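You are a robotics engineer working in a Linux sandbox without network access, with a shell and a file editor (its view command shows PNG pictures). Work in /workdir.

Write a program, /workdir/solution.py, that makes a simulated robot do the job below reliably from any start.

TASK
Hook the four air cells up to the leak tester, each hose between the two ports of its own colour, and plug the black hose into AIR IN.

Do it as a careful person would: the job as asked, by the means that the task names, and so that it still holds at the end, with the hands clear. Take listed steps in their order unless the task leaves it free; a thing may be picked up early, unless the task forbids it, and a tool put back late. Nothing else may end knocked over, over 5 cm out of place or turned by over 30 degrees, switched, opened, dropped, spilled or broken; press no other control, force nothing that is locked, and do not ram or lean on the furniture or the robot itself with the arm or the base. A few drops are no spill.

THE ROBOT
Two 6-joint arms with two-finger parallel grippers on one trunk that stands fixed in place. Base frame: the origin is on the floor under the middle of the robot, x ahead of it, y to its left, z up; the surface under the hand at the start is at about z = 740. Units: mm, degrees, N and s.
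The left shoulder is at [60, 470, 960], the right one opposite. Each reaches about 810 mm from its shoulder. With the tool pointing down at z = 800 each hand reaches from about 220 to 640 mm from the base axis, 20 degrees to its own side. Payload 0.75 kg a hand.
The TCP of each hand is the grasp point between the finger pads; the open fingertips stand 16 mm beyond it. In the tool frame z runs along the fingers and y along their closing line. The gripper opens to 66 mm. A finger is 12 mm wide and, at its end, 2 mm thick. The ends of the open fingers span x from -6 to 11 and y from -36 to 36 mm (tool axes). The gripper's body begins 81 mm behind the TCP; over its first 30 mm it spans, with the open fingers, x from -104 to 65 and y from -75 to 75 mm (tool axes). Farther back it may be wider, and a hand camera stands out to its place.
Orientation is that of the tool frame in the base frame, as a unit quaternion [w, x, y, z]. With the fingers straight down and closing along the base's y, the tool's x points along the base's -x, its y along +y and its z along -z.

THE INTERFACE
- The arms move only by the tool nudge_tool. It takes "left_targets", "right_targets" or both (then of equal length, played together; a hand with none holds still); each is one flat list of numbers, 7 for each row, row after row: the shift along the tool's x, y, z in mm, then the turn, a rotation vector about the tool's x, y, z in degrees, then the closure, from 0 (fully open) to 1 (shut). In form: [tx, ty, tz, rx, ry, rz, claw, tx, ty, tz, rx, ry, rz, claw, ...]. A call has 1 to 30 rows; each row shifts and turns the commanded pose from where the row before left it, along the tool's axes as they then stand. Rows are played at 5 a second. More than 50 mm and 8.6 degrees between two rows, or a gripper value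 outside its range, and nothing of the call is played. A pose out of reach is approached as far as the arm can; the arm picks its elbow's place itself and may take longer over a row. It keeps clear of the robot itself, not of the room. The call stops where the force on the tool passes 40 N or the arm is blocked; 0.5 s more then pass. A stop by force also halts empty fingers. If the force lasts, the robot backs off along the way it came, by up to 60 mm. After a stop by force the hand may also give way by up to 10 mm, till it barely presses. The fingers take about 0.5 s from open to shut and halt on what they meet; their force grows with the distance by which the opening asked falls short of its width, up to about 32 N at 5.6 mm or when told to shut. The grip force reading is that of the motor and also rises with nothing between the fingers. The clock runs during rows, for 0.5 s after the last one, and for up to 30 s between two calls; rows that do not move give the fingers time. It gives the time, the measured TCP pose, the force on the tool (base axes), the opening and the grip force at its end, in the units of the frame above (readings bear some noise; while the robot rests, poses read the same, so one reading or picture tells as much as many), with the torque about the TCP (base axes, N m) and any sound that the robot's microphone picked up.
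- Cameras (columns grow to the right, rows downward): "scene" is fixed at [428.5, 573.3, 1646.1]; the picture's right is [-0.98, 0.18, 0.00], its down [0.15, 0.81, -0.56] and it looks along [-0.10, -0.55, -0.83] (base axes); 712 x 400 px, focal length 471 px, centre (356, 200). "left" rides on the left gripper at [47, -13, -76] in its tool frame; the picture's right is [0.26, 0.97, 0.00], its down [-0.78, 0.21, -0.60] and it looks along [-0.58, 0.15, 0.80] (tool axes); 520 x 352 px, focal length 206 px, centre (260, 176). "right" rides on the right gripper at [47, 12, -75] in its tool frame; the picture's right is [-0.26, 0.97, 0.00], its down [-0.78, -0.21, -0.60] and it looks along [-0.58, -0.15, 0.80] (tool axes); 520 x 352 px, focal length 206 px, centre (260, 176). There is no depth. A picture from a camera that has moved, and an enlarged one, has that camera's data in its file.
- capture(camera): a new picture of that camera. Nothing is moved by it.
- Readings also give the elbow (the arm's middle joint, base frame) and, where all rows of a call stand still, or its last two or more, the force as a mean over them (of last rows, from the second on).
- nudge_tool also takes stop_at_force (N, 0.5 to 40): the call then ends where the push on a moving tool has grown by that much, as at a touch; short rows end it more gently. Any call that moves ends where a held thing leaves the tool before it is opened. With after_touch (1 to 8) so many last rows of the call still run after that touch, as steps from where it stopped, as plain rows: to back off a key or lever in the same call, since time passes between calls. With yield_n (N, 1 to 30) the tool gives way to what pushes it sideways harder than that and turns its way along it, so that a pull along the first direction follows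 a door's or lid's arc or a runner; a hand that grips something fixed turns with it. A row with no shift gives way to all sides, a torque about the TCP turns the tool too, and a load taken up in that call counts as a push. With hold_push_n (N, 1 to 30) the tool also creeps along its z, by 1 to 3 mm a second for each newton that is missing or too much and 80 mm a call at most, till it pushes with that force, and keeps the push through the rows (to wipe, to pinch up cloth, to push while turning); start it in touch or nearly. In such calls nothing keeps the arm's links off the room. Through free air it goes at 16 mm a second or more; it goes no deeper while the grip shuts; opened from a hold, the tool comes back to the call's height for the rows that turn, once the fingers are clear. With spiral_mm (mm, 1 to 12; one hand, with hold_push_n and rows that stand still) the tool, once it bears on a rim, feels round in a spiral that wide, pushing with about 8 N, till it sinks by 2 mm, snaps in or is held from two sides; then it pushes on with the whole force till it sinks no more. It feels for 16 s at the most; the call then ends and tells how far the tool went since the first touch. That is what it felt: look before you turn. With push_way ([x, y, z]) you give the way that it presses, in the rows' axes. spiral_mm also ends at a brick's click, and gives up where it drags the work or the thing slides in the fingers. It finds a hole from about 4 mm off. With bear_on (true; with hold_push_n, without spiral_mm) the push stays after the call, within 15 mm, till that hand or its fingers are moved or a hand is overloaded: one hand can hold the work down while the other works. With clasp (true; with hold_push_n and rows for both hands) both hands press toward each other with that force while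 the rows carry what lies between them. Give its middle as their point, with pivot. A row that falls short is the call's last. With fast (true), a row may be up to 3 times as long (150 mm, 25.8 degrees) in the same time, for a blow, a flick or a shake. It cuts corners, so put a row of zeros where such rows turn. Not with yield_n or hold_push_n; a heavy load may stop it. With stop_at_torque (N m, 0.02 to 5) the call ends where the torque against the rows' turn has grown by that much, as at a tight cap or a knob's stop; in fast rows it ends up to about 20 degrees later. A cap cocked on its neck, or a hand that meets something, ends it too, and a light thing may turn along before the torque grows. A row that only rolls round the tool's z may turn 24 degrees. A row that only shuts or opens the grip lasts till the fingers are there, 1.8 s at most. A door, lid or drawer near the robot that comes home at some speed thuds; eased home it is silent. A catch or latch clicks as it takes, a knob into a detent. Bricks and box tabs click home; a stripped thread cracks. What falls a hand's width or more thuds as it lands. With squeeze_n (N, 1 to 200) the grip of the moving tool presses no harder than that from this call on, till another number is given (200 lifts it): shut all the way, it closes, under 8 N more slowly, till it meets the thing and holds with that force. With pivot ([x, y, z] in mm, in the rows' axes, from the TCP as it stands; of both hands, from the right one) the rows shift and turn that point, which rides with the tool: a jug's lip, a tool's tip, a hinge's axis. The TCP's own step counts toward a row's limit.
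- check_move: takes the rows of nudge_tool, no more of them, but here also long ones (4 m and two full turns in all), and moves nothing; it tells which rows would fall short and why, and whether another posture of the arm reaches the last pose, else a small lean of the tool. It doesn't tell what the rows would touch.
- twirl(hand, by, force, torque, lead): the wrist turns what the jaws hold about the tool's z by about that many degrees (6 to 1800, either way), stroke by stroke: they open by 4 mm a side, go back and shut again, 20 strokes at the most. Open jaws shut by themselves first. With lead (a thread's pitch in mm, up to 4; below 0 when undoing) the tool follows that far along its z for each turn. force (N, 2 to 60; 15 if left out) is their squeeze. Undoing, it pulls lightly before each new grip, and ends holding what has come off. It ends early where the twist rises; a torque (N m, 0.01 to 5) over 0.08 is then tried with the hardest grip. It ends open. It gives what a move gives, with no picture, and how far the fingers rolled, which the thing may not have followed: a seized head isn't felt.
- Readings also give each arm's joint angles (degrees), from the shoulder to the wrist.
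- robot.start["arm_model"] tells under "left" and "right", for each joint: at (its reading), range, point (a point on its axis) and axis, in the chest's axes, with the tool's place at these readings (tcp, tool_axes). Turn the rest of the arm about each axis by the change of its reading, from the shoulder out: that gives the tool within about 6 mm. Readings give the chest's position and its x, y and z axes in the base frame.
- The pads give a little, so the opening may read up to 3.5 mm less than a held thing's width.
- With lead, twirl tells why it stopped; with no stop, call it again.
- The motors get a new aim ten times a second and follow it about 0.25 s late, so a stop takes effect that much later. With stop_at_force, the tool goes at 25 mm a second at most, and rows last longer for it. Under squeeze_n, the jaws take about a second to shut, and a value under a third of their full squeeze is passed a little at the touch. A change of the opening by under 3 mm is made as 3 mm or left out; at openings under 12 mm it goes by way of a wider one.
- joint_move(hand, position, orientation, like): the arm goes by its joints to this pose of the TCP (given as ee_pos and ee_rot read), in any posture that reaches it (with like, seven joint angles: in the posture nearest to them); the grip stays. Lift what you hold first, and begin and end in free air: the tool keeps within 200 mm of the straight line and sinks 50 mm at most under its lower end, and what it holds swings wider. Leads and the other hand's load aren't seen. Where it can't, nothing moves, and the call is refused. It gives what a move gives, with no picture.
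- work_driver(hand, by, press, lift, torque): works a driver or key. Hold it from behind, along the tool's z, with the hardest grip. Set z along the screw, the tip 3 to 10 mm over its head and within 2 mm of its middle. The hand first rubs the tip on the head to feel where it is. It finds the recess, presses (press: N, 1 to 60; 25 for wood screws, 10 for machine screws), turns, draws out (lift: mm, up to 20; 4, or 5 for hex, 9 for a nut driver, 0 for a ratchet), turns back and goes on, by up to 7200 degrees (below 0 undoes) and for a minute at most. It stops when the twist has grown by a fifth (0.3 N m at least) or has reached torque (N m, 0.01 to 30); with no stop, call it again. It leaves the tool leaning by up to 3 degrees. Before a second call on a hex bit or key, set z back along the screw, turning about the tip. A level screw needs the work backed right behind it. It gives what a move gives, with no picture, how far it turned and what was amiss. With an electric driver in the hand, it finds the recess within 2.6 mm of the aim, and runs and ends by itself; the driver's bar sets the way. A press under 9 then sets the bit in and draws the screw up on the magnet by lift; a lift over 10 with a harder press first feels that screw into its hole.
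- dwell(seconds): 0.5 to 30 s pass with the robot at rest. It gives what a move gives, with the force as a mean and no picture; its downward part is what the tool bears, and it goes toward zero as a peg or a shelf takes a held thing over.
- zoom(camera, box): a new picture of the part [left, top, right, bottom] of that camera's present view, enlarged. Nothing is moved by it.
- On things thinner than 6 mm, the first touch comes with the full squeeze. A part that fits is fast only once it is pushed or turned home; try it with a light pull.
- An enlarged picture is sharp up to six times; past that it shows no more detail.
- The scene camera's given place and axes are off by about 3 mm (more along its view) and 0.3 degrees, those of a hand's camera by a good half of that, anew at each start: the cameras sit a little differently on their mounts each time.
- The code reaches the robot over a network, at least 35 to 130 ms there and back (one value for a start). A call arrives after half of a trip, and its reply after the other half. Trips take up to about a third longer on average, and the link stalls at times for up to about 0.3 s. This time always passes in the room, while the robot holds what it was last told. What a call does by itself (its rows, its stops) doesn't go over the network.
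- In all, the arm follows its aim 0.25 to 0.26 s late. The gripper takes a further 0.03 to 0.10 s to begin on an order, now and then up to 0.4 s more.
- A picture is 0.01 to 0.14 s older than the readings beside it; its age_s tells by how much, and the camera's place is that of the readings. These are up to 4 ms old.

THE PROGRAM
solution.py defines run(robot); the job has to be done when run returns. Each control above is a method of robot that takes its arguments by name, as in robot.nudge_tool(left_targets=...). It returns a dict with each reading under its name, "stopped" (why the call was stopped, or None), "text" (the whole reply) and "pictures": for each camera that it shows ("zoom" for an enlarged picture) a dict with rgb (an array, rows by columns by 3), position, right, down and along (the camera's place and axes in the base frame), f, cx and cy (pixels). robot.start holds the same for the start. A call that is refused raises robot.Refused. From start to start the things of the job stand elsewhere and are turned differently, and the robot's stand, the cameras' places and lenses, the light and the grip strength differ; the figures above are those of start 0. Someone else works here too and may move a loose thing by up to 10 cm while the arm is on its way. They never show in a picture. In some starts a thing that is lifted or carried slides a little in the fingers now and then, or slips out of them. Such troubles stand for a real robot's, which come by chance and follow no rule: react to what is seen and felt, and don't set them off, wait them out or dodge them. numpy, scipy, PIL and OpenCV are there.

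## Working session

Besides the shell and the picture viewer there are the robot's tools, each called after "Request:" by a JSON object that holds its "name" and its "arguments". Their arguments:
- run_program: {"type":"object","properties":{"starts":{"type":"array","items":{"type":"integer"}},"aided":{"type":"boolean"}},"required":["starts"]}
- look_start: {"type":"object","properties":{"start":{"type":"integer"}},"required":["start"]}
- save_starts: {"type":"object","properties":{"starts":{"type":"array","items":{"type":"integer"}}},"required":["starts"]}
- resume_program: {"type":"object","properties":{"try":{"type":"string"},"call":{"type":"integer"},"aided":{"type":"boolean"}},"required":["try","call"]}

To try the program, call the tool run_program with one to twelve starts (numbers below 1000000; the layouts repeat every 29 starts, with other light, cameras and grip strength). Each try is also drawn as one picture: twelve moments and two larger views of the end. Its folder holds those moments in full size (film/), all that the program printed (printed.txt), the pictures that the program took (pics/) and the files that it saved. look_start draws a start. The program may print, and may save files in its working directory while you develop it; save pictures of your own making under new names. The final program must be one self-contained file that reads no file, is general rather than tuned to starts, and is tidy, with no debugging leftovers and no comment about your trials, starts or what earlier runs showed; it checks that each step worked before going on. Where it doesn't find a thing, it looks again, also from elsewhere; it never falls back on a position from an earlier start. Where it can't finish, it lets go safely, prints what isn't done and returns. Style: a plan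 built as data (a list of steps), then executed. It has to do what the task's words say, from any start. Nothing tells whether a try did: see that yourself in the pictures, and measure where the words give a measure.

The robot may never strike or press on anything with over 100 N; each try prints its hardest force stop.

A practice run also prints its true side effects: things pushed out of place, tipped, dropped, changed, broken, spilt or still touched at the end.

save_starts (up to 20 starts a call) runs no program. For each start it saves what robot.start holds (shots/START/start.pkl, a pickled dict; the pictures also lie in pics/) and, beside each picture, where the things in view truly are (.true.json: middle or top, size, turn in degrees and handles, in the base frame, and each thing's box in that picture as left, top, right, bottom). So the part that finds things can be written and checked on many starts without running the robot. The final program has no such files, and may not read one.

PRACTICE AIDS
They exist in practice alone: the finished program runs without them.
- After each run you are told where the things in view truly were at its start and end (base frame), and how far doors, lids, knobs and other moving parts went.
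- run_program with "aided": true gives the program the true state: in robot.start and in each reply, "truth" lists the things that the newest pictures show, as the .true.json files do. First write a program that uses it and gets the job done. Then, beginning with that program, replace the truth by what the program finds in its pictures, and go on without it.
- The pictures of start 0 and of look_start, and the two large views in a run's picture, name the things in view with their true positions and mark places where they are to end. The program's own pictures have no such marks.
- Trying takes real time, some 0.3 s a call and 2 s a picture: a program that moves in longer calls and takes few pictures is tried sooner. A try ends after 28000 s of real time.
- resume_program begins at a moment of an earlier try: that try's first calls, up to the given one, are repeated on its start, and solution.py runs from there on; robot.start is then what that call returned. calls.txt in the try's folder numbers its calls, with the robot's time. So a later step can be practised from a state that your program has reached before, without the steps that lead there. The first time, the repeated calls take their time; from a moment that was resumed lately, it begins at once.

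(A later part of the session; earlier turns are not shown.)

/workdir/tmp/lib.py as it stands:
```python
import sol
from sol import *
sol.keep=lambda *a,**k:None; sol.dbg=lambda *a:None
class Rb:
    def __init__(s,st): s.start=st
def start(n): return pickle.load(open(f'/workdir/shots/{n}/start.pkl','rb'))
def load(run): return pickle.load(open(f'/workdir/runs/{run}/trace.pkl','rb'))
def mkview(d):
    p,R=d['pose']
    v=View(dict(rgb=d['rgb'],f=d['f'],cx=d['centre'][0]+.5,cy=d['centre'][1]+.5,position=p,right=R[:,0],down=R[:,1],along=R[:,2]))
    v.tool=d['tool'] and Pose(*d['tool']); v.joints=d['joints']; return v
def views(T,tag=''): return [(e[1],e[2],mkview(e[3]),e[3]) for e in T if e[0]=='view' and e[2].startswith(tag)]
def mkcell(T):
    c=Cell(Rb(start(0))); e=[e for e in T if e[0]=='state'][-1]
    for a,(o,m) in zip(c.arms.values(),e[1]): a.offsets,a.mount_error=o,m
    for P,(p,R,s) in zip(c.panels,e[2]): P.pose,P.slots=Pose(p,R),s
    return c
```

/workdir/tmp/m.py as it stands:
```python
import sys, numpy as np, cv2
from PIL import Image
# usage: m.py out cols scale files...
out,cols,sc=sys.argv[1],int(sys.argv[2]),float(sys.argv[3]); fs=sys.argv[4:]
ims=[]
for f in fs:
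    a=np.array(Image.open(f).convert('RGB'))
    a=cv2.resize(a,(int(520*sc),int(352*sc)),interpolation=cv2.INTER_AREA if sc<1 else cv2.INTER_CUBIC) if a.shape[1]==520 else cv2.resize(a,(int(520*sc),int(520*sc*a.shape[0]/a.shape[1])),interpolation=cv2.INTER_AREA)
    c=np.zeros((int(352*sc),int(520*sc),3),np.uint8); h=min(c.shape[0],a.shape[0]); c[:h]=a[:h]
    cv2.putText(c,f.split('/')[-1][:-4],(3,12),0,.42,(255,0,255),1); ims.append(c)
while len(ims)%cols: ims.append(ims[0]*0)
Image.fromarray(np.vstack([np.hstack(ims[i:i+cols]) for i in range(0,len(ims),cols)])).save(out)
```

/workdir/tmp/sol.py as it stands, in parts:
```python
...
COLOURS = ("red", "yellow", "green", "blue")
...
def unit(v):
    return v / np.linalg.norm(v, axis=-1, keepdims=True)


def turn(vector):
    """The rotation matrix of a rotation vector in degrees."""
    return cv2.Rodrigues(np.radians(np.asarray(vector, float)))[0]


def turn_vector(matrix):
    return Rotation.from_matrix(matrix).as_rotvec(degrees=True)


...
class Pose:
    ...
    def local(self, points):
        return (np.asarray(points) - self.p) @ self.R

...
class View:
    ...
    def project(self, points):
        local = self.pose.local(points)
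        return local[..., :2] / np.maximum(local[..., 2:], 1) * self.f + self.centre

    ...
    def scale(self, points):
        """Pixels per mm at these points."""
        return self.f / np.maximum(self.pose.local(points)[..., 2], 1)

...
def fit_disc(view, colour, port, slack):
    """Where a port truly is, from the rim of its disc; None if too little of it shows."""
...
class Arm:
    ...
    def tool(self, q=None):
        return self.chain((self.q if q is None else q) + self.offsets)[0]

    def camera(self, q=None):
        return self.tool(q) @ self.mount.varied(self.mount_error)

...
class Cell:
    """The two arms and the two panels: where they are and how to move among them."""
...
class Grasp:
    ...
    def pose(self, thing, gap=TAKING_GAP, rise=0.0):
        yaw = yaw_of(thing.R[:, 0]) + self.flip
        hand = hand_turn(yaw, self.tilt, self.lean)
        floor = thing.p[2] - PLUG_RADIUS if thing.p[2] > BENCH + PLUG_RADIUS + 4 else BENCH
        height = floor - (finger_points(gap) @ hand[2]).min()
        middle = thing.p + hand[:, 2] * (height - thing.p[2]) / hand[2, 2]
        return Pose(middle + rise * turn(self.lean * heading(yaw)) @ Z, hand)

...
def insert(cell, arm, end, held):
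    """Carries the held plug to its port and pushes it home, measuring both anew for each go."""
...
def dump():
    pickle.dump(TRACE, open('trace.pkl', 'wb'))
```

View /workdir/tmp/a.png

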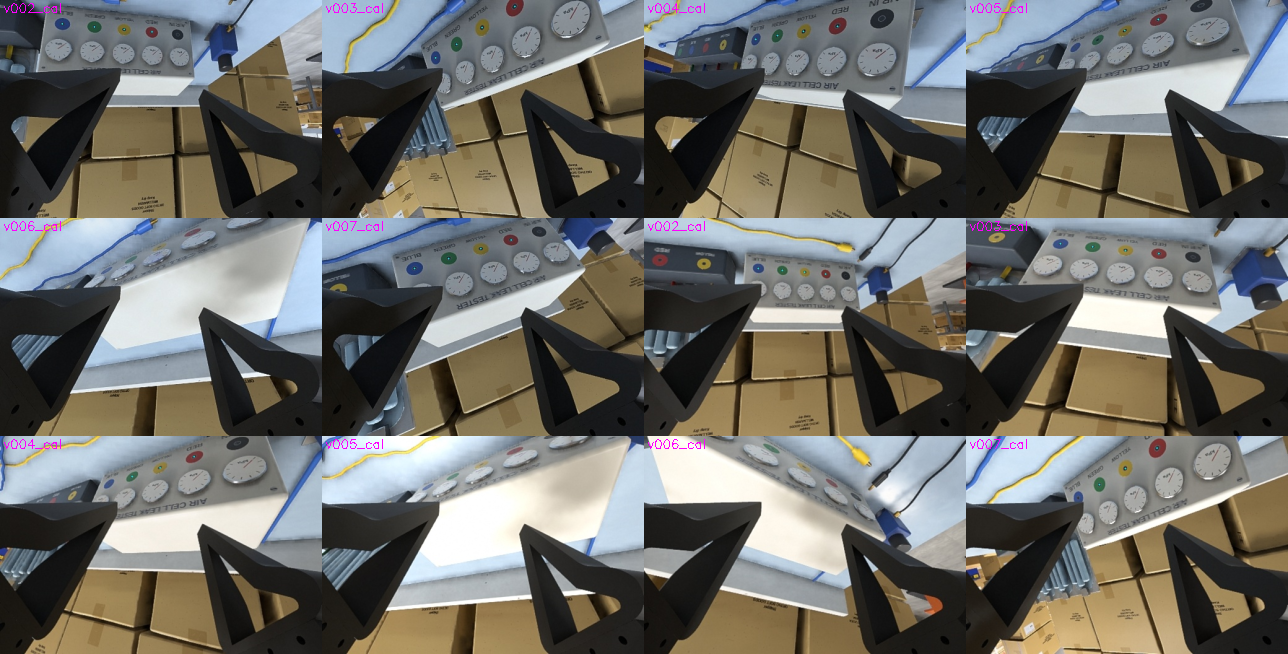

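```bash
cd /workdir && cat > tmp/t22.py <<'E'
import sys; sys.path.insert(0,'tmp')
from lib import *
run=sys.argv[1]; n=int(run.split('start')[1])
T=load(run)
c=Cell(Rb(start(n))); 
e=[e for e in T if e[0]=='state'][-1]
for a,(o,m) in zip(c.arms.values(),e[1]): a.offsets,a.mount_error=o,m
for P,(p,R,s) in zip(c.panels,e[2]): P.pose,P.slots=Pose(p,R),s
S=[]
for k,tag,v,d in views(T):
    if tag not in('cal','port','seat'): continue
    arm=min(c.arms.values(),key=lambda a:np.linalg.norm(a.camera(v.joints).p-v.pose.p)+np.linalg.norm(turn_vector(a.camera(v.joints).R@v.pose.R.T)))
    v.pose=arm.camera(v.joints)
    P=c.tester if arm.side=='left' else c.rack
    for col in (COLOURS if tag=='cal' else [d['colour']]):
        port=P.port(col); disc=fit_disc(v,col,port,5)
        if disc:
            s=unit(port.p-v.pose.p)
            r=v.project(disc.p)-v.project(port.p)
            S.append((arm,v,P,col,v.project(disc.p),tag,k))
            if arm.side=='left': print(k,tag,col,'cos %.2f'%s[0],'dist %.0f'%np.linalg.norm(port.p-v.pose.p),'res mm',r/v.scale(port.p),'shift',disc.p-port.p, v.joints)
pickle.dump([(a.side,v.joints,v.f,v.centre,P.name,col,px,tag,k) for a,v,P,col,px,tag,k in S],open('tmp/S_%d.pkl'%n,'wb'))
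E
python3 tmp/t22.py 014_start0
```

```text
2 cal red cos 0.75 dist 325 res mm [0.2  0.34] shift [ 4.46  0.69 -3.55] [ 73.61  14.71  97.78 -45.92  70.06  87.24]
2 cal yellow cos 0.75 dist 325 res mm [-0.06  0.3 ] shift [ 0.19 -0.08  0.18] [ 73.61  14.71  97.78 -45.92  70.06  87.24]
2 cal green cos 0.72 dist 335 res mm [-0.09  0.25] shift [ 4.67 -1.8  -3.84] [ 73.61  14.71  97.78 -45.92  70.06  87.24]
2 cal blue cos 0.68 dist 354 res mm [0.08 0.22] shift [ 5.57 -3.31 -4.7 ] [ 73.61  14.71  97.78 -45.92  70.06  87.24]
3 cal red cos 0.86 dist 257 res mm [0.6  0.24] shift [0.43 0.44 0.3 ] [ 73.13  18.36 114.71 -79.53  46.46  85.29]
3 cal yellow cos 0.84 dist 263 res mm [0.13 0.19] shift [0.04 0.05 0.22] [ 73.13  18.36 114.71 -79.53  46.46  85.29]
3 cal green cos 0.78 dist 281 res mm [ 0.07 -0.11] shift [ 3.46 -1.74 -2.14] [ 73.13  18.36 114.71 -79.53  46.46  85.29]
3 cal blue cos 0.70 dist 309 res mm [ 0.16 -0.58] shift [ 5.04 -3.62 -3.46] [ 73.13  18.36 114.71 -79.53  46.46  85.29]
4 cal red cos 0.74 dist 237 res mm [-0.03 -0.13] shift [ 1.03 -0.4  -1.  ] [ 53.51   6.23 127.14 -95.19  13.36 109.56]
4 cal yellow cos 0.68 dist 258 res mm [-0.21 -0.15] shift [ 0.01 -0.28 -0.21] [ 53.51   6.23 127.14 -95.19  13.36 109.56]
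4 cal green cos 0.60 dist 288 res mm [-0.11 -0.28] shift [ 2.86 -3.11 -2.74] [ 53.51   6.23 127.14 -95.19  13.36 109.56]
4 cal blue cos 0.53 dist 327 res mm [ 0.26 -0.29] shift [ 3.36 -4.25 -3.11] [ 53.51   6.23 127.14 -95.19  13.36 109.56]
5 cal red cos 0.50 dist 250 res mm [-0.25  0.07] shift [ 1.16 -0.52 -2.  ] [48.49 13.43 98.17 -9.9  38.61 21.65]
5 cal yellow cos 0.48 dist 263 res mm [-0.35  0.52] shift [ 0.6  -0.71 -0.38] [48.49 13.43 98.17 -9.9  38.61 21.65]
5 cal green cos 0.43 dist 287 res mm [-0.1   0.87] shift [ 2.54 -2.73 -3.01] [48.49 13.43 98.17 -9.9  38.61 21.65]
5 cal blue cos 0.39 dist 320 res mm [0.22 1.19] shift [ 3.72 -5.01 -4.35] [48.49 13.43 98.17 -9.9  38.61 21.65]
6 cal yellow cos 0.22 dist 264 res mm [-0.66  0.8 ] shift [-0.04 -0.59  1.93] [45.49 38.16 49.99 -1.44 80.76 12.3 ]
7 cal red cos 0.60 dist 283 res mm [ 0.3 -0.4] shift [ 2.59  2.5  -3.22] [ 68.85  51.4   40.84 -40.05  92.33  49.83]
7 cal yellow cos 0.65 dist 261 res mm [-0.01 -0.22] shift [ 0.12  0.15 -0.4 ] [ 68.85  51.4   40.84 -40.05  92.33  49.83]
7 cal green cos 0.67 dist 251 res mm [-0.18 -0.12] shift [ 2.72  0.1  -3.22] [ 68.85  51.4   40.84 -40.05  92.33  49.83]
7 cal blue cos 0.66 dist 254 res mm [-0.   -0.09] shift [ 4.41 -1.15 -5.  ] [ 68.85  51.4   40.84 -40.05  92.33  49.83]
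30 port blue cos 0.77 dist 180 res mm [1.   2.01] shift [ 3.37  0.76 -1.09] [ 60.63  36.2   88.54 -49.94  26.25 111.08]
38 port green cos 0.80 dist 169 res mm [1.18 1.21] shift [ 2.19  1.07 -0.83] [ 60.38  34.1   91.61 -52.54  34.97 106.21]
43 port yellow cos 0.81 dist 165 res mm [1.12 0.89] shift [0.61 1.21 0.22] [ 59.33  31.98  94.41 -51.28  43.5   97.57]
44 seat yellow cos 0.67 dist 209 res mm [0.78 0.68] shift [0.12 0.9  0.44] [ 59.93  28.55  86.64 -37.72  51.57  83.24]
49 port red cos 0.81 dist 171 res mm [0.92 0.3 ] shift [-0.24  0.89  0.43] [ 58.82  30.15  96.91 -49.85  51.44  89.35]
50 seat red cos 0.67 dist 211 res mm [ 1.07 -0.22] shift [-0.48  0.99 -0.14] [ 56.19  20.22 100.6  -40.99  45.19  85.31]
75 seat blue cos 0.67 dist 214 res mm [0.54 1.85] shift [ 3.45  1.06 -1.66] [ 66.29  51.55  44.03 -32.75  70.93  76.45]
80 port blue cos 0.85 dist 167 res mm [1.72 1.96] shift [ 3.24  1.51 -1.03] [ 63.35  39.92  88.62 -70.57  29.85 132.61]
81 seat green cos 0.67 dist 213 res mm [0.72 1.41] shift [ 2.16  1.02 -0.88] [ 63.49  37.68  69.97 -35.73  60.2   81.19]
86 port green cos 0.79 dist 169 res mm [1.18 1.32] shift [ 2.    1.15 -0.65] [ 59.91  33.96  91.1  -50.31  34.96 104.27]
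87 seat blue cos 0.66 dist 214 res mm [0.7  1.82] shift [ 3.23  1.12 -1.56] [ 66.08  50.86  45.22 -32.91  70.67  76.39]
92 port blue cos 0.78 dist 176 res mm [1.44 2.19] shift [ 3.29  1.35 -1.15] [ 61.53  37.08  88.31 -58.27  26.92 119.4 ]
93 seat green cos 0.68 dist 213 res mm [1.03 1.41] shift [ 2.12  1.36 -0.9 ] [ 63.52  38.1   69.47 -34.73  60.05  80.76]
98 port green cos 0.73 dist 184 res mm [0.92 1.59] shift [ 2.3   0.96 -0.65] [ 58.45  32.04  89.03 -36.05  36.92  89.44]
101 seat green cos 0.65 dist 215 res mm [0.53 1.1 ] shift [ 1.96  0.83 -1.1 ] [ 63.29  37.37  69.7  -35.86  58.8   81.51]
109 port black cos 0.83 dist 169 res mm [ 0.9  -0.27] shift [-1.6   0.8   0.72] [ 54.54  23.34 110.63 -57.73  44.59  94.86]
111 port black cos 0.78 dist 178 res mm [1.58 0.39] shift [-1.46  1.05  1.32] [ 58.02  28.46 100.54 -53.11  49.77  92.02]
112 seat black cos 0.67 dist 211 res mm [ 0.93 -0.36] shift [-1.06  0.8   0.38] [ 50.94  12.81 112.09 -43.26  39.1   84.91]
113 seat black cos 0.68 dist 208 res mm [ 1.03 -0.19] shift [-0.59  0.95  0.02] [ 51.04  13.46 112.04 -43.38  39.12  85.24]
114 seat blue cos 0.65 dist 214 res mm [0.48 1.8 ] shift [ 3.28  0.97 -1.65] [ 65.94  51.59  43.36 -32.56  71.26  75.89]
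116 seat blue cos 0.62 dist 225 res mm [0.55 2.21] shift [ 3.15  1.18 -1.39] [ 66.03  49.75  44.2  -33.43  70.55  76.9 ]
117 seat green cos 0.67 dist 212 res mm [0.62 0.97] shift [ 2.03  0.86 -1.26] [ 63.47  37.85  69.88 -35.72  59.73  81.58]
118 seat yellow cos 0.68 dist 208 res mm [0.67 0.67] shift [0.26 0.79 0.31] [ 60.16  28.75  86.89 -38.6   51.58  84.35]
119 seat red cos 0.67 dist 210 res mm [1.   0.38] shift [-0.14  1.04  0.25] [ 56.03  20.31 100.41 -41.02  45.13  85.16]
124 seat blue cos 0.66 dist 214 res mm [0.5  1.76] shift [ 3.21  0.94 -1.56] [ 65.98  51.15  44.5  -32.44  70.95  76.14]
126 seat blue cos 0.64 dist 221 res mm [0.69 2.  ] shift [ 3.27  1.22 -1.59] [ 66.07  50.24  44.56 -32.54  70.57  76.02]
127 seat blue cos 0.67 dist 213 res mm [0.6  1.85] shift [ 3.51  1.02 -1.67] [ 66.09  51.21  44.87 -32.21  71.09  75.69]
129 seat blue cos 0.65 dist 216 res mm [0.83 1.82] shift [ 3.2   1.33 -1.75] [ 66.05  50.5   45.11 -33.19  69.85  76.93]
```

```bash
cd /workdir && python3 tmp/t22.py 014_start8 >/dev/null; python3 tmp/t22.py 014_start14 > /dev/null; cat > tmp/t23.py <<'E'
import sys; sys.path.insert(0,'tmp')
from lib import *
def setup(n):
    T=load('014_start%d'%n)
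    c=Cell(Rb(start(n)))
    e=[e for e in T if e[0]=='state'][-1]
    for a,(o,m) in zip(c.arms.values(),e[1]): a.offsets,a.mount_error=o,m
    for P,(p,R,s) in zip(c.panels,e[2]): P.pose,P.slots=Pose(p,R),s
    return c,pickle.load(open('tmp/S_%d.pkl'%n,'rb'))
def fit(c,S,side,use,extra=False,show=False):
    arm=c.arms[side]; P=c.tester if side=='left' else c.rack
    S=[s for s in S if s[0]==side]
    sp=np.r_[0.4,.5,.5,3,3,4,1.5,1.5,2.5,.2,.2,.2]
    def res(x,S):
        arm.offsets,arm.mount_error=x[:6],x[6:12]; P.pose=Pose(x[12:15],turn(x[15]*Z))
        out=[]
        for _,q,f,cen,_,col,px,tag,k in S:
            l=arm.camera(q).local(P.port(col).p)
            out.append((l[:2]/l[2]*(1+(x[16] if extra else 0)/100)-(px-cen)/f)*l[2])
        return np.array(out)
    U=[s for s in S if use(s)]
    def mis(x):
        r=res(x,U)/np.array([.25 if s[7]=='cal' else .12 for s in U])[:,None]
        return np.r_[r.ravel(),x[:12]/sp,(x[14]-785)/.5,x[16]/1]
    x=least_squares(mis,np.r_[arm.offsets,arm.mount_error,P.pose.p,0,0]).x
    r=res(x,S)
    z=np.array([s[7]!='cal' for s in S])
    print(side,x,'rms cal %.2f zoom %.2f'%(r[~z].std(),np.sqrt((r[z]**2).mean())))
    if show:
        for s,a in zip(S,r): print('   ',s[8],s[7],s[5],a)
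for n in (0,8,14):
    c,S=setup(n); print('start',n)
    for side in ('left','right'):
        fit(c,S,side,lambda s:s[7]=='cal')
        fit(c,S,side,lambda s:s[7]!='cal')
        fit(c,S,side,lambda s:True,show=(n==0 and side=='left'))
        fit(c,S,side,lambda s:True,True)
E
python3 tmp/t23.py
```

```text
start 0
left [  0.     0.17  -0.47  -0.56   0.95  -3.17   0.02   2.27  -0.21   0.12  -0.19  -0.13 466.    55.63 786.71  -0.54   0.  ] rms cal 0.26 zoom 0.90
left [ -0.     0.14  -0.32  -0.65   1.06  -2.51  -1.8   -1.23  -1.6   -0.1    0.06   0.09 463.5   56.26 785.37  -0.03   0.  ] rms cal 1.32 zoom 0.14
left [ -0.    -0.01  -0.46  -0.57   0.95  -2.94  -0.24   0.26  -0.66  -0.07  -0.04  -0.02 465.71  55.99 787.68  -0.06   0.  ] rms cal 0.28 zoom 0.15
    2 cal red [ 0.08 -0.46]
    2 cal yellow [ 0.07 -0.39]
    2 cal green [ 0.01 -0.3 ]
    2 cal blue [-0.08 -0.21]
    3 cal red [-0.43 -0.33]
    3 cal yellow [-0.32 -0.23]
    3 cal green [-0.39 -0.05]
    3 cal blue [-0.42  0.19]
    4 cal red [0.27 0.13]
    4 cal yellow [0.25 0.25]
    4 cal green [0.18 0.43]
    4 cal blue [0.04 0.46]
    5 cal red [ 0.15 -0.01]
    5 cal yellow [ 0.17 -0.08]
    5 cal green [ 0.05 -0.11]
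    5 cal blue [-0.   -0.17]
    6 cal yellow [ 0.35 -0.34]
    7 cal red [-0.14  0.37]
    7 cal yellow [-0.07  0.43]
    7 cal green [0.07 0.52]
    7 cal blue [0.08 0.61]
    30 port blue [0.23 0.08]
    38 port green [-0.01  0.16]
    43 port yellow [-0.08 -0.15]
    44 seat yellow [0.09 0.08]
    49 port red [-0.03 -0.12]
    50 seat red [-0.07  0.45]
    75 seat blue [ 0.03 -0.05]
    80 port blue [-0.24 -0.02]
    81 seat green [ 0.02 -0.17]
    86 port green [-0.01  0.08]
    87 seat blue [-0.1  -0.03]
    92 port blue [-0.15 -0.1 ]
    93 seat green [-0.33 -0.15]
    98 port green [ 0.06 -0.17]
    101 seat green [0.23 0.24]
    109 port black [0.02 0.1 ]
    111 port black [-0.13 -0.3 ]
    112 seat black [0.2  0.04]
    113 seat black [ 0.09 -0.09]
    114 seat blue [0.1  0.04]
    116 seat blue [ 0.02 -0.21]
    117 seat green [0.12 0.3 ]
    118 seat yellow [0.21 0.09]
    119 seat red [ 0.02 -0.15]
    124 seat blue [0.09 0.05]
    126 seat blue [-0.13 -0.11]
    127 seat blue [-0.02 -0.11]
    129 seat blue [-0.25  0.07]
left [  0.    -0.01  -0.46  -0.56   0.95  -2.9   -0.38  -0.22   0.68  -0.22   0.     0.02 465.68  56.05 787.6   -0.07  -0.85] rms cal 0.28 zoom 0.15
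right [   0.     -0.25    0.36    2.11   -0.76    2.03   -1.3    -0.2     3.63    0.02   -0.19   -0.11  464.42 -299.34  785.17    0.59    0.  ] rms cal 0.12 zoom 0.22
right [   0.     -0.24    0.44    2.22   -0.78    1.82   -1.81    0.66    1.76   -0.01   -0.09   -0.03  463.03 -299.61  785.02    0.75    0.  ] rms cal 0.53 zoom 0.13
right [  -0.     -0.25    0.4     2.13   -0.76    1.95   -1.36   -0.12    3.45    0.01   -0.18   -0.1   464.02 -299.56  785.01    0.7     0.  ] rms cal 0.15 zoom 0.15
right [   0.     -0.25    0.4     2.13   -0.76    1.95   -1.34   -0.04    3.3     0.04   -0.18   -0.1   464.05 -299.55  785.01    0.7     0.12] rms cal 0.15 zoom 0.15
start 8
left [ -0.    -0.08   0.17   2.04   0.38  -3.07   0.31   0.43   1.98  -0.11   0.11   0.08 508.92 147.17 784.8   -0.67   0.  ] rms cal 0.10 zoom 0.27
left [ -0.     0.07   0.06   2.11   0.83  -3.78   0.51   0.37   0.75   0.14  -0.07  -0.05 505.35 148.59 784.82  -0.59   0.  ] rms cal 1.37 zoom 0.13
left [  0.     0.13   0.08   2.03   0.43  -2.92   0.42   1.4    1.2   -0.05   0.12   0.09 508.42 147.62 784.33  -0.6    0.  ] rms cal 0.12 zoom 0.15
left [  0.     0.13   0.08   2.03   0.43  -2.92   0.42   1.34   1.33  -0.06   0.12   0.09 508.41 147.64 784.33  -0.6   -0.08] rms cal 0.12 zoom 0.15
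right [  -0.      0.03    0.28    1.5    -2.67   -1.91   -0.66   -2.27    1.22   -0.15   -0.07   -0.04  519.38 -201.69  783.53    0.42    0.  ] rms cal 0.27 zoom 0.50
right [  -0.     -0.29    0.54    1.62   -2.58   -2.59   -1.24   -2.92    4.57    0.13    0.      0.02  516.87 -203.36  784.77    0.4     0.  ] rms cal 1.47 zoom 0.14
right [  -0.      0.17    0.26    1.54   -2.68   -2.03    0.1    -1.93    1.32    0.02   -0.05   -0.04  518.59 -201.04  782.07    0.63    0.  ] rms cal 0.29 zoom 0.22
right [  -0.      0.17    0.26    1.54   -2.68   -2.03    0.08   -2.      1.43    0.     -0.05   -0.04  518.55 -201.06  782.08    0.63   -0.09] rms cal 0.29 zoom 0.22
start 14
left [  0.     0.03  -0.03   1.77   0.88   2.82   1.34   0.89  -1.19   0.09   0.05   0.   559.64 149.1  785.14  -0.36   0.  ] rms cal 0.10 zoom 0.48
left [  0.     0.18  -0.25   1.87   1.16   2.05   0.84  -0.16  -2.29   0.03   0.07   0.03 557.53 148.89 785.04  -1.06   0.  ] rms cal 1.04 zoom 0.12
left [  0.    -0.04   0.01   1.78   0.93   2.49   0.81   1.42  -0.86   0.07   0.01  -0.01 560.04 148.71 786.02  -0.79   0.  ] rms cal 0.15 zoom 0.14
left [ -0.    -0.04   0.01   1.78   0.93   2.49   0.8    1.33  -0.66   0.05   0.02  -0.01 560.02 148.72 786.03  -0.79  -0.13] rms cal 0.16 zoom 0.14
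right [   0.      0.08    0.2     0.16    1.01   -5.95    0.25    0.18   -0.19   -0.12   -0.13   -0.12  560.38 -204.14  784.39   -0.01    0.  ] rms cal 0.12 zoom 0.26
right [   0.     -0.01    0.25    0.24    1.03   -6.04   -1.14   -0.36    0.22   -0.01   -0.06   -0.04  558.61 -205.12  784.88   -0.19    0.  ] rms cal 0.68 zoom 0.16
right [   0.      0.14    0.18    0.16    1.     -5.83   -0.05   -0.11   -0.18   -0.08   -0.11   -0.1   560.07 -204.18  783.7    -0.15    0.  ] rms cal 0.14 zoom 0.17
right [  -0.      0.14    0.18    0.16    1.     -5.83   -0.06   -0.21    0.02   -0.11   -0.11   -0.1   560.01 -204.2   783.72   -0.15   -0.15] rms cal 0.14 zoom 0.17
```

```bash
cd /workdir && awk '/connect the blue hose.s plug for the tester 1/{f=1} f' runs/014_start0/dbg.txt | grep -v -e '^seek' -e '^above' -e '^lifted' -e '^down' -e '^shut' -e 'seek$'| cut -c1-110 | head -190 | awk 'NR>1'; python3 tmp/m.py tmp/a.png 3 0.8 runs/014_start0/v0{29,30,37,38,42,43}*.jpg
```

```text
  pic 75 seat
seat blue 0.00 [-173.01   -0.01    0.08] [ 3.45  1.06 -1.67]
GRASP left 40 0 0.00 direct ease 13.19
  pic 79 held
held 1.00 1 [2.06 0.04 8.34] was [ 1.15 -0.    7.37] yaw 0.78 tilt 38.90 gap 14.80
  pic 80 port
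port [ 3.24  1.51 -1.03] roll -24
lay [305.11 117.91 748.97] 75.00
SETBACK the blue hose's plug for the tester sits badly in the fingers
===== connect the green hose's plug for the tester 1 t 471.00
  pic 81 seat
seat green 0.00 [-174.99   -0.06    0.14] [ 2.16  1.02 -0.87]
GRASP left 34 0 0.00 direct ease 20.97
  pic 85 held
held 0.93 1 [ 2.15 -0.03  5.06] was [ 0.78 -0.    7.22] yaw 1.06 tilt 38.57 gap 14.80
  pic 86 port
port [ 2.    1.15 -0.65] roll -12
lay [341.41 137.44 748.97] 75.00
SETBACK the green hose's plug for the tester sits badly in the fingers
===== connect the blue hose's plug for the tester 2 t 509.30
  pic 87 seat
seat blue 0.00 [-173.01   -0.06    0.12] [ 3.24  1.13 -1.57]
GRASP left 40 0 0.00 direct ease 17.31
  pic 91 held
held 1.00 1 [ 0.39  0.15 10.27] was [ 0.01  0.   10.93] yaw 0.20 tilt 38.66 gap 14.60
  pic 92 port
port [ 3.28  1.36 -1.15] roll -24
align -10 [-8.83  0.09  1.26] [-9.3, 14.4, 7.4]
align -6.50 [-6.12 -0.01  0.46] [-9.8, 16.5, 6.2]
align -3.50 [-3.82 -0.94  0.4 ] [-9.2, 17.0, 6.5]
align -3 [-4.3  -1.39  0.04] [-4.8, 7.9, -3.7]
align -3 [-4.1  -1.29  0.24] [3.5, -8.2, -7.9]
align -2.50 [-2.81  0.46  0.31] [3.1, -7.3, 2.1]
push 0.00 [-1.06 -0.16 -0.58] [-14.2, 23.4, 9.3] False
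push 0.00 [-1.03 -0.44 -1.1 ] [-18.6, 27.1, 10.4] False
push 3.50 [-1.3  -0.76 -1.24] [-0.6, -14.4, -5.1] False
push 7.00 [ 2.01  1.2  -0.46] [-3.4, -8.7, -9.0] False
push 7.00 [ 4.49  1.05 -0.68] [-18.5, 17.8, 5.0] False
push 7.00 [ 5.74  0.97 -0.91] [-22.6, 24.0, 8.8] False
push 10.50 [ 6.3   0.97 -0.83] [-26.9, 21.6, 8.5] False
push 14.00 [ 6.88  1.09 -1.  ] [-28.6, 16.0, 10.8] False
STOP stopped in row 1 (left hand): the force on the tool passed its limit at 40 N (the readings are from after
push inf [ 6.97  1.08 -1.21] [-4.3, 6.6, 1.6] False
STOP stopped in row 5 (left hand): the force on the tool passed its limit at 40 N (the readings are from after
lay [317.18 122.13 748.97] 75.00
STOP stopped in row 3 (left hand): the force on the tool passed its limit at 41 N (the readings are from after
SETBACK the left arm was held up
===== connect the green hose's plug for the tester 2 t 559.00
  pic 93 seat
seat green 0.00 [-173.01   -0.07    0.12] [ 2.13  1.36 -0.9 ]
GRASP left 34 0 0.00 direct ease 27.74
  pic 97 held
held 0.82 1 [0.51 0.03 8.84] was [-0.79 -0.   10.  ] yaw -0.14 tilt 33.96 gap 14.60
  pic 98 port
port [ 2.3   0.96 -0.65] roll -12
align -10 [-9.89 -0.16 -1.36] [-6.8, 9.8, 6.0]
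align -6.50 [-5.29  1.02 -0.4 ] [-3.9, 5.9, -2.9]
align -3.50 [-3.07  0.64 -0.98] [-10.3, 16.5, 4.0]
align -3 [-1.51 -0.02  1.23] [-1.9, 4.7, -4.1]
align -3 [-4.44 -1.17  0.03] [9.2, -17.9, -7.8]
align -2.50 [-2.53 -0.18 -0.44] [-10.4, 16.5, 4.2]
push 0.00 [-1.92 -1.18 -1.15] [-9.7, 10.4, 4.9] False
push 3.50 [-2.04 -1.39 -1.02] [-4.9, 0.0, -8.1] False
push 7.00 [-2.04 -1.24 -0.81] [-6.5, -4.7, -9.8] False
push 10.50 [-2.03 -1.1  -0.62] [-11.7, -5.4, 0.2] False
  pic 99 held
held 0.77 1 [ 0.66 -0.04  8.5 ] was [0.51 0.03 8.84] yaw -0.12 tilt 34.18 gap 14.60
  pic 100 port
port None roll -12
align -10 [-11.5    0.54  -0.94] [-9.9, 14.8, 5.2]
align -6.50 [-6.43 -0.6   0.14] [-9.8, 15.0, 5.2]
align -3.50 [-3.11 -0.04 -0.04] [-9.5, 16.9, 4.7]
push 0.00 [-2.25 -0.03 -0.24] [-13.0, 19.9, 6.3] False
push 3.50 [-1.82  0.2   0.03] [-14.9, 13.0, 8.9] False
push 7.00 [-1.55 -0.12 -0.25] [-22.9, 16.7, 9.6] False
push 10.50 [ 4.83  1.45 -0.  ] [-19.0, 15.6, 4.0] False
push 10.50 [ 6.29  1.23 -0.06] [-26.5, 21.8, 7.9] False
push 14.00 [ 9.19  0.97 -0.15] [-25.5, 13.5, 8.3] False
STOP stopped in row 1 (left hand): the force on the tool passed its limit at 40 N (the readings are from after
push inf [10.63  0.99 -0.06] [-1.3, 0.4, 1.5] True
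  pic 101 seat
seat green 0.59 [-0.52 -0.41  0.11] [ 1.97  0.83 -1.11]
===== connect the black hose's plug for the tester 0 t 611.10
GRASP left 40 0 0.00 direct ease 11.47
lay [377.3  129.79 748.97] 0.00
SETBACK the black hose's plug for the tester sits badly in the fingers
===== connect the black hose's plug for the tester 1 t 639.70
GRASP left 40 10 0.00 direct ease 15.34
  pic 108 held
held 0.87 1 [3.74 0.14 9.82] was [ 1.89 -0.   10.71] yaw -0.28 tilt 39.44 gap 14.60
  pic 109 port
port [-1.6   0.8   0.72] roll 12
align -10 [-9.68  0.2  -0.5 ] [-0.4, -1.9, -7.5]
align -6.50 [-3.97 -0.48  1.92] [-8.4, 11.4, 5.0]
align -3.50 [-2.66 -0.95  0.41] [-8.6, 11.2, 4.7]
align -3 [-2.27  0.16  1.32] [-7.2, 10.7, 4.7]
align -3 [-3.05 -1.37  0.62] [-8.2, 11.7, 4.7]
align -2.50 [-1.92 -0.3   0.96] [7.9, -13.3, -7.3]
push 0.00 [-0.71 -1.75  1.14] [-11.7, 11.8, 8.0] False
push 3.50 [-0.61 -2.23  0.37] [-19.6, 12.2, 9.2] False
push 7.00 [-0.48 -2.26  0.02] [-20.3, 7.4, 8.3] False
push 10.50 [-0.46 -2.47  0.1 ] [-18.0, -2.2, -1.7] False
  pic 110 held
held 0.85 1 [3.71 0.21 9.95] was [3.74 0.14 9.82] yaw -0.38 tilt 39.21 gap 14.60
  pic 111 port
port [0.1  0.23 0.63] roll 12
align -10 [-9.93 -1.45  0.23] [-9.6, 10.3, 5.1]
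align -6.50 [-5.65 -0.64 -0.09] [-9.2, 9.4, 5.8]
align -3.50 [-3.75  1.01 -1.09] [-9.0, 9.5, 6.3]
align -3 [-2.53 -0.23  0.87] [-1.8, 1.0, -8.5]
align -3 [-2.86  0.38  0.48] [3.1, -5.7, 1.6]
push 0.00 [-0.16  0.23 -0.61] [-9.8, 10.0, 4.9] False
push 0.00 [ 2.09  0.26 -0.4 ] [-12.0, 12.8, 5.8] False
push 0.00 [ 2.99  0.34 -0.51] [-10.1, 6.1, 6.9] False
push 3.50 [ 4.9   0.57 -0.42] [-13.5, 12.3, 5.5] False
push 3.50 [ 6.06  0.63 -0.31] [-14.1, 8.5, 2.7] False
push 7.00 [ 7.55  0.42 -0.61] [-18.4, 7.9, 8.4] False
push 10.50 [ 7.94  0.52 -0.6 ] [-25.0, 12.2, 6.7] False
push 14.00 [10.79  0.67 -0.46] [-23.9, 12.1, 6.1] True
  pic 112 seat
seat black 0.70 [-0.89 -0.   -0.01] [-1.06  0.8   0.37]
===== secure the black hose's plug for the tester 0 t 683.40
  pic 113 seat
seat black 0.66 [-0.65  0.11 -0.32] [-0.64  0.94  0.06]
===== secure the blue hose's plug for the tester 0 t 684.30
  pic 114 seat
seat blue 0.78 [-5.62 -0.32  0.32] [ 3.27  0.97 -1.65]
  pic 115 held
held 0.67 5 [-1.29  0.08 11.11] was [ 0.    0.   10.59] yaw -0.65 tilt 36.13 gap 14.60
push 0.00 [ 9.82  1.52 -2.03] [-11.0, 12.3, -2.2] False
push 3.50 [10.06  1.7  -2.18] [-17.3, 17.6, 8.9] False
push 7.00 [10.19  1.68 -2.22] [-24.5, 26.9, 9.1] False
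push 10.50 [10.62  1.5  -2.22] [-25.1, 16.3, 11.9] False
push 14.00 [11.15  1.29 -2.43] [-29.3, 15.2, 11.7] False
push 17.50 [11.16  1.29 -2.41] [-28.2, 9.7, 9.7] False
STOP stopped in row 1 (left hand): the force on the tool passed its limit at 40 N (the readings are from after
push inf [10.95  1.28 -2.64] [-2.3, 4.5, 1.4] False
  pic 116 seat
seat blue 0.56 [-3.93 -0.73  0.51] [ 3.16  1.18 -1.41]
SETBACK the blue hose's plug for the tester does not go home
===== secure the green hose's plug for the tester 0 t 708.80
  pic 117 seat
seat green 0.63 [-0.71 -0.36 -0.  ] [ 2.02  0.86 -1.25]
===== secure the yellow hose's plug for the tester 0 t 712.70
  pic 118 seat
seat yellow 0.75 [-1.   -0.2   0.15] [0.25 0.79 0.31]
===== secure the red hose's plug for the tester 0 t 714.10
  pic 119 seat
seat red 0.67 [-0.5   0.54  0.09] [-0.14  1.04  0.25]
===== secure the yellow hose's plug for the rack 0 t 715.50
  pic 120 seat
seat yellow 0.71 [-1.29 -0.11  0.15] [ 0.18  0.16 -0.34]
===== secure the blue hose's plug for the rack 0 t 724.00
  pic 121 seat
seat blue 0.66 [-0.49  0.11  0.2 ] [ 0.32 -0.21 -0.19]
===== secure the red hose's plug for the rack 0 t 726.50
  pic 122 seat
seat red 0.68 [-1.21 -0.11  0.02] [ 0.35  0.07 -0.13]
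===== secure the green hose's plug for the rack 0 t 728.10
  pic 123 seat
seat green 0.59 [-0.84  0.38  0.23] [-0.16 -0.37  0.34]
===== secure the blue hose's plug for the tester 1 t 730.50
  pic 124 seat
seat blue 0.71 [-4.3  -0.76  0.32] [ 3.23  0.94 -1.58]
  pic 125 held
held 0.68 5 [-0.54  0.13  9.35] was [ 0.    0.   10.59] yaw 0.13 tilt 36.74 gap 14.60
push 0.00 [10.39  2.18 -1.68] [-13.0, 13.5, -0.9] False
push 3.50 [10.67  2.54 -1.85] [-16.5, 13.6, 11.1] False
push 7.00 [10.88  2.31 -1.84] [-22.5, 15.2, 11.4] False
push 10.50 [11.04  2.06 -2.86] [-26.4, 15.6, 13.0] False
STOP stopped in row 1 (left hand): the force on the tool passed its limit at 40 N (the readings are from after
push inf [10.66  2.3  -2.79] [-4.7, 7.7, 2.6] False
  pic 126 seat
seat blue 0.72 [-4.43 -0.92  0.35] [ 3.28  1.22 -1.6 ]
SETBACK the blue hose's plug for the tester does not go home
===== secure the blue hose's plug for the tester 2 t 757.90
  pic 127 seat
seat blue 0.75 [-4.77 -0.92  0.16] [ 3.51  1.02 -1.67]
  pic 128 held
held 0.63 5 [-3.14  0.05  9.23] was [ 0.    0.   10.59] yaw 0.60 tilt 39.05 gap 14.60
push 0.00 [ 9.56  2.05 -1.38] [-12.9, 15.0, 0.1] False
push 3.50 [10.07  1.83 -1.93] [-17.9, 14.6, 13.4] False
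push 7.00 [10.19  1.56 -2.22] [-20.8, 10.7, 10.9] False
push 10.50 [10.33  1.28 -2.67] [-17.5, 0.4, 2.6] False
push 14.00 [11.21  1.03 -2.75] [-21.1, 2.0, 0.9] False
push 17.50 [11.49  1.68 -3.15] [-28.1, 11.6, 7.5] False
STOP stopped in row 1 (left hand): the force on the tool passed its limit at 40 N (the readings are from after
push inf [11.35  1.84 -3.48] [-5.0, 9.6, 2.9] False
  pic 129 seat
```

View /workdir/tmp/a.png

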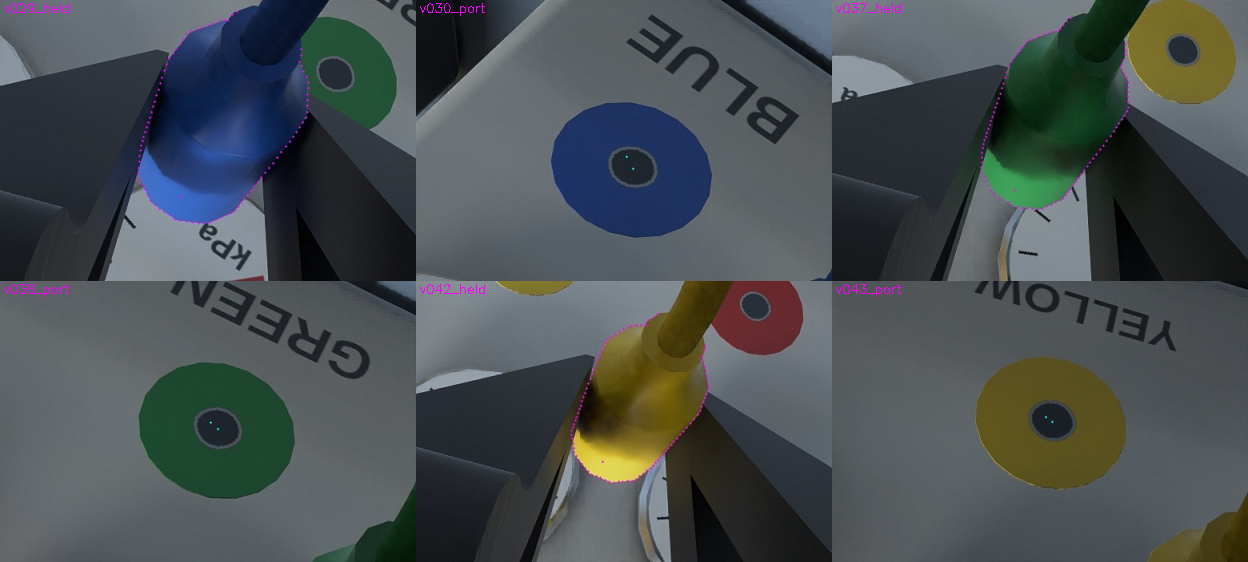

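```bash
cd /workdir
cat > tmp/t24.py <<'E'
import sys; sys.path.insert(0,'tmp')
from lib import *
for n in (0,8,14):
    T=load('014_start%d'%n); c=Cell(Rb(start(n))); last=None
    print('start',n)
    for e in T:
        if e[0]=='send': last=e
        if e[0]=='view' and e[2] in('cal',) or (e[0]=='view' and e[2] in ('seat','held','port') and n==0 and e[1]<60):
            d=e[3]; arm=c.arms[last[1]]
            print(e[1],e[2],last[1],last[2],'dq',d['joints']-last[4],'dp',arm.tool(d['joints']).p-arm.tool(last[4]).p, 'aim-q',last[3]-d['joints'])
E
python3 tmp/t24.py; cat runs/014_start0/pics/*left*.json | head -c 700; ls runs/014_start0/pics | head; head -20 runs/014_start0/calls.txt | cut -c1-150
```

```text
start 0
2 cal left 17 dq [-0.13  0.08 -0.21 -0.07  0.06 -0.16] dp [ 1.24 -0.19  0.63] aim-q [ 0.01 -0.6  -0.19 -0.46 -0.2   0.39]
3 cal left 9 dq [-0.22  0.   -0.47  0.46 -0.13 -0.71] dp [ 1.63 -1.11  1.42] aim-q [ 0.03 -0.69  0.42 -0.75 -0.12  0.93]
4 cal left 7 dq [-0.07  0.16 -0.48  1.64 -0.18 -1.77] dp [ 1.08 -1.41  0.61] aim-q [-0.28 -2.18  0.71 -1.6  -0.4   1.55]
5 cal left 10 dq [-0.06  0.2  -0.3   0.19  0.06 -0.22] dp [ 0.92 -0.81  0.05] aim-q [ 0.04 -0.96 -0.39 -0.23 -0.09 -0.  ]
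6 cal left 6 dq [ 0.03  0.36 -0.59 -0.02  0.25  0.07] dp [ 0.65 -0.99 -0.2 ] aim-q [-0.17 -1.24  0.68  0.11 -0.58 -0.19]
7 cal left 9 dq [-0.08  0.3  -0.47 -0.04  0.16 -0.18] dp [ 1.   -0.15 -0.43] aim-q [ 0.21 -0.64 -0.34 -0.46 -0.09  0.48]
9 cal right 18 dq [-0.14  0.04  0.   -0.09 -0.08  0.03] dp [ 0.64 -0.3  -0.05] aim-q [-0.02 -0.53 -0.06 -0.25 -0.04  0.01]
10 cal right 8 dq [-0.13  0.14  0.01 -0.61 -0.05  0.6 ] dp [ 0.52 -0.11 -0.29] aim-q [ 0.15 -0.46  0.15  0.55 -0.1  -0.57]
11 cal right 9 dq [-0.07  0.1  -0.01  0.07 -0.06 -0.03] dp [ 0.28 -0.15 -0.51] aim-q [-0.01 -0.5  -0.64 -0.09  0.04 -0.07]
12 cal right 7 dq [-0.07 -0.03  0.18  0.19 -0.28 -0.22] dp [ 0.08 -0.27 -0.38] aim-q [-0.07 -0.62 -0.45  0.23  0.   -0.12]
13 cal right 9 dq [-0.2   0.07 -0.04  0.1   0.17 -0.19] dp [ 0.44 -0.49  0.13] aim-q [ 0.2  -0.79  0.18  0.9  -0.33 -0.63]
14 cal right 11 dq [-0.09  0.    0.11 -0.11 -0.06  0.17] dp [ 0.61 -0.79 -0.24] aim-q [ 0.24 -0.59 -0.65 -0.28  0.24  0.12]
29 held left 18 dq [-0.05  0.18 -0.4   0.35  0.11 -0.25] dp [ 1.02 -0.95  0.25] aim-q [-0.07 -2.14 -0.07  0.04 -0.3  -0.18]
30 port left 18 dq [-0.04  0.18 -0.41  0.43  0.13 -0.25] dp [ 0.89 -1.    0.28] aim-q [-0.08 -2.13 -0.06 -0.04 -0.32 -0.18]
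37 held left 18 dq [-0.11  0.14 -0.29  0.2  -0.04 -0.37] dp [ 1.19 -0.59  0.08] aim-q [ 0.2  -1.77 -0.22 -0.    0.14 -0.06]
38 port left 18 dq [-0.12  0.14 -0.27  0.21 -0.06 -0.38] dp [ 1.18 -0.5  -0.04] aim-q [ 0.21 -1.77 -0.24 -0.01  0.16 -0.05]
42 held left 18 dq [-0.1   0.13 -0.28 -0.04  0.03 -0.15] dp [ 1.48 -0.45  0.35] aim-q [ 0.25 -1.47 -0.14 -0.28 -0.39  0.01]
43 port left 18 dq [-0.1   0.13 -0.28 -0.05  0.02 -0.15] dp [ 1.48 -0.47  0.36] aim-q [ 0.25 -1.47 -0.15 -0.27 -0.38  0.01]
44 seat left 3 dq [-0.11  0.09 -0.28  0.18  0.12 -0.28] dp [ 1.   -0.18  0.45] aim-q [ 0.44 -2.52 -0.04 -0.12  0.35  0.33]
48 held left 18 dq [-0.15  0.08 -0.25  0.08 -0.02 -0.29] dp [ 1.44 -0.28  0.42] aim-q [ 0.16 -1.42 -0.26 -0.31  0.07 -0.17]
49 port left 18 dq [-0.15  0.08 -0.25  0.08 -0.02 -0.29] dp [ 1.44 -0.28  0.42] aim-q [ 0.16 -1.42 -0.26 -0.31  0.07 -0.17]
50 seat left 4 dq [-0.07  0.07 -0.17  0.21  0.09 -0.25] dp [ 0.49 -0.04  0.05] aim-q [-0.1  -2.32 -0.07  0.1  -0.24 -0.17]
54 held right 17 dq [-0.08  0.03 -0.06  0.11 -0.01 -0.13] dp [ 0.35 -0.23 -0.11] aim-q [ 0.4  -0.93 -0.45 -0.46  0.08  0.21]
55 port right 17 dq [-0.08  0.03 -0.06  0.11 -0.01 -0.13] dp [ 0.35 -0.23 -0.11] aim-q [ 0.4  -0.93 -0.45 -0.46  0.08  0.21]
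56 seat right 3 dq [-0.09 -0.06  0.04  0.18 -0.13 -0.07] dp [ 0.06 -0.17  0.06] aim-q [ 0.07 -2.11 -0.11  0.31  0.09 -0.28]
start 8
2 cal left 17 dq [-0.11 -0.08 -0.1   0.11  0.01 -0.25] dp [0.52 0.13 0.86] aim-q [-0.12 -0.34 -0.37 -0.4  -0.39  0.26]
3 cal left 8 dq [-0.01  0.01 -0.11  0.02  0.09 -0.  ] dp [ 0.29 -0.05  0.49] aim-q [-0.08 -1.42 -0.19 -0.03 -0.24 -0.23]
4 cal left 6 dq [ 0.06  0.07 -0.19 -0.2   0.03  0.16] dp [ 0.65 -0.58  0.55] aim-q [-0.21 -1.67 -0.03  0.24 -0.12 -0.16]
5 cal left 6 dq [ 0.01  0.08 -0.18  0.01  0.06  0.02] dp [ 0.36 -0.35  0.26] aim-q [ 0.1  -0.7  -0.11  0.02 -0.28 -0.04]
6 cal left 9 dq [-0.04 -0.05  0.06  0.09 -0.   -0.04] dp [-0.16  0.19  0.12] aim-q [ 0.05 -0.95 -0.6  -0.2   0.11  0.19]
7 cal left 17 dq [-0.04 -0.04 -0.3   0.41 -0.   -0.53] dp [ 0.88 -0.71  1.33] aim-q [ 0.16 -1.59  0.34 -0.43 -0.19  0.17]
9 cal right 18 dq [-0.09 -0.03 -0.06  0.13 -0.06 -0.22] dp [0.25 0.05 0.17] aim-q [ 0.08 -0.45 -0.01 -0.57 -0.03  0.69]
10 cal right 7 dq [-0.02  0.06 -0.12 -0.07 -0.05 -0.05] dp [0.56 0.48 0.1 ] aim-q [-0.26 -0.22 -1.02 -0.46  0.49 -0.2 ]
11 cal right 7 dq [-0.06 -0.1   0.22 -0.   -0.13  0.11] dp [ 0.54 -0.46 -0.04] aim-q [-0.04 -0.69 -0.34 -0.14  0.07  0.22]
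12 cal right 13 dq [-0.01  0.04 -0.04  0.05  0.01 -0.08] dp [ 0.12  0.08 -0.07] aim-q [-0.32 -1.8   0.18  0.45 -0.69 -0.61]
13 cal right 6 dq [ 0.03  0.06 -0.05  0.09  0.   -0.  ] dp [ 0.07  0.45 -0.13] aim-q [-0.19 -1.22 -0.13  0.32 -0.38 -0.4 ]
14 cal right 12 dq [-0.07 -0.04 -0.    0.03 -0.17 -0.19] dp [0.04 0.06 0.08] aim-q [ 0.35 -0.72 -0.17  0.2   0.23  0.02]
start 14
2 cal left 17 dq [-0.22 -0.07  0.11 -0.07 -0.19 -0.05] dp [1.44 0.78 0.01] aim-q [ 0.16 -0.39 -0.59 -0.17  0.21  0.16]
3 cal left 9 dq [-0.15  0.11 -0.11  0.1  -0.09 -0.08] dp [ 1.15  0.41 -0.29] aim-q [-0.1  -0.89 -0.65 -0.07 -0.1   0.  ]
4 cal left 7 dq [-0.08  0.19 -0.16  0.08 -0.23 -0.08] dp [ 1.27 -0.24 -1.01] aim-q [-0.1  -1.52  1.2   0.26 -0.77 -0.05]
5 cal left 11 dq [-0.18 -0.36  0.63 -0.02 -0.37  0.18] dp [1.31 1.44 0.26] aim-q [ 0.4  -0.87 -0.26 -0.43  0.26  0.49]
6 cal left 12 dq [-0.34  0.05  0.   -0.48 -0.27  0.23] dp [ 1.68  0.93 -0.27] aim-q [ 0.3  -1.92  0.34 -0.36  0.2   0.58]
7 cal left 16 dq [ 0.05  0.19 -0.17  0.07 -0.09 -0.03] dp [ 0.88 -0.67 -0.4 ] aim-q [-0.29 -1.64 -0.22  0.14 -0.08 -0.21]
9 cal right 18 dq [-0.09  0.12 -0.13 -0.02  0.   -0.17] dp [ 0.71  0.24 -0.03] aim-q [-0.06 -0.44 -0.11 -0.44 -0.    0.36]
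10 cal right 8 dq [-0.01  0.14 -0.2   0.04  0.17 -0.06] dp [ 0.27  0.05 -0.22] aim-q [-0.05 -0.4  -0.74 -0.36  0.05  0.29]
11 cal right 6 dq [-0.01  0.06 -0.13 -0.    0.06 -0.05] dp [0.16 0.01 0.07] aim-q [-0.06 -0.61 -0.84 -0.09  0.2   0.3 ]
12 cal right 15 dq [-0.01  0.07 -0.05  0.04 -0.02 -0.05] dp [ 0.32  0.08 -0.21] aim-q [-0.07 -2.15  0.18 -0.03 -0.26  0.26]
13 cal right 9 dq [ 0.07  0.13 -0.04  0.19 -0.02 -0.28] dp [ 0.34  0.55 -0.51] aim-q [-0.17 -1.01  0.33  0.44  0.16 -0.26]
14 cal right 23 dq [ 0.09  0.16 -0.04 -0.27  0.18  0.31] dp [ 0.16  0.28 -0.58] aim-q [ 0.36 -1.3   0.04 -0.24  0.13  0.31]
{"position": [237.8, 41.8, 1121.1], "right": [-0.2543, 0.967, 0.0144], "down": [0.7787, 0.1959, 0.596], "along": [0.5735, 0.1628, -0.8029], "f": 205.7, "cx": 260.0, "cy": 176.0, "age_s": 0.035}{"position": [222.5, 83.7, 996.6], "right": [-0.1912, 0.9815, -0.0012], "down": [0.1802, 0.0363, 0.9829], "along": [0.9649, 0.1877, -0.1838], "f": 205.7, "cx": 260.0, "cy": 176.0, "age_s": 0.057}{"position": [243.9, 113.6, 913.0], "right": [0.397, 0.8768, 0.2711], "down": [-0.122, -0.2424, 0.9625], "along": [0.9097, -0.4152, 0.0106], "f": 205.7, "cx": 260.0, "cy": 176.0, "age_s": 0.044}{"position": [286.2, 171.8, 930.1], "right": [0.4008, 0.8881, -0.225], "down": [0.178, 0.1655, 0.9701], "along": [0.89000_left.json
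000_left.png
000_right.json
000_right.png
000_scene.json
000_scene.png
007_left.json
007_left.png
010_left.json
010_left.png
1 3.0 s nudge_tool
2 3.9 s joint_move
3 6.7 s nudge_tool
4 7.5 s joint_move
5 11.6 s nudge_tool
6 11.6 s capture
7 14.3 s nudge_tool
8 14.4 s capture
9 16.5 s nudge_tool
10 16.6 s capture
11 19.4 s nudge_tool
12 19.5 s capture
13 21.5 s nudge_tool
14 21.6 s capture
15 24.2 s nudge_tool
16 24.3 s capture
17 28.0 s nudge_tool
18 32.2 s nudge_tool
19 32.3 s capture
20 35.0 s nudge_tool
```

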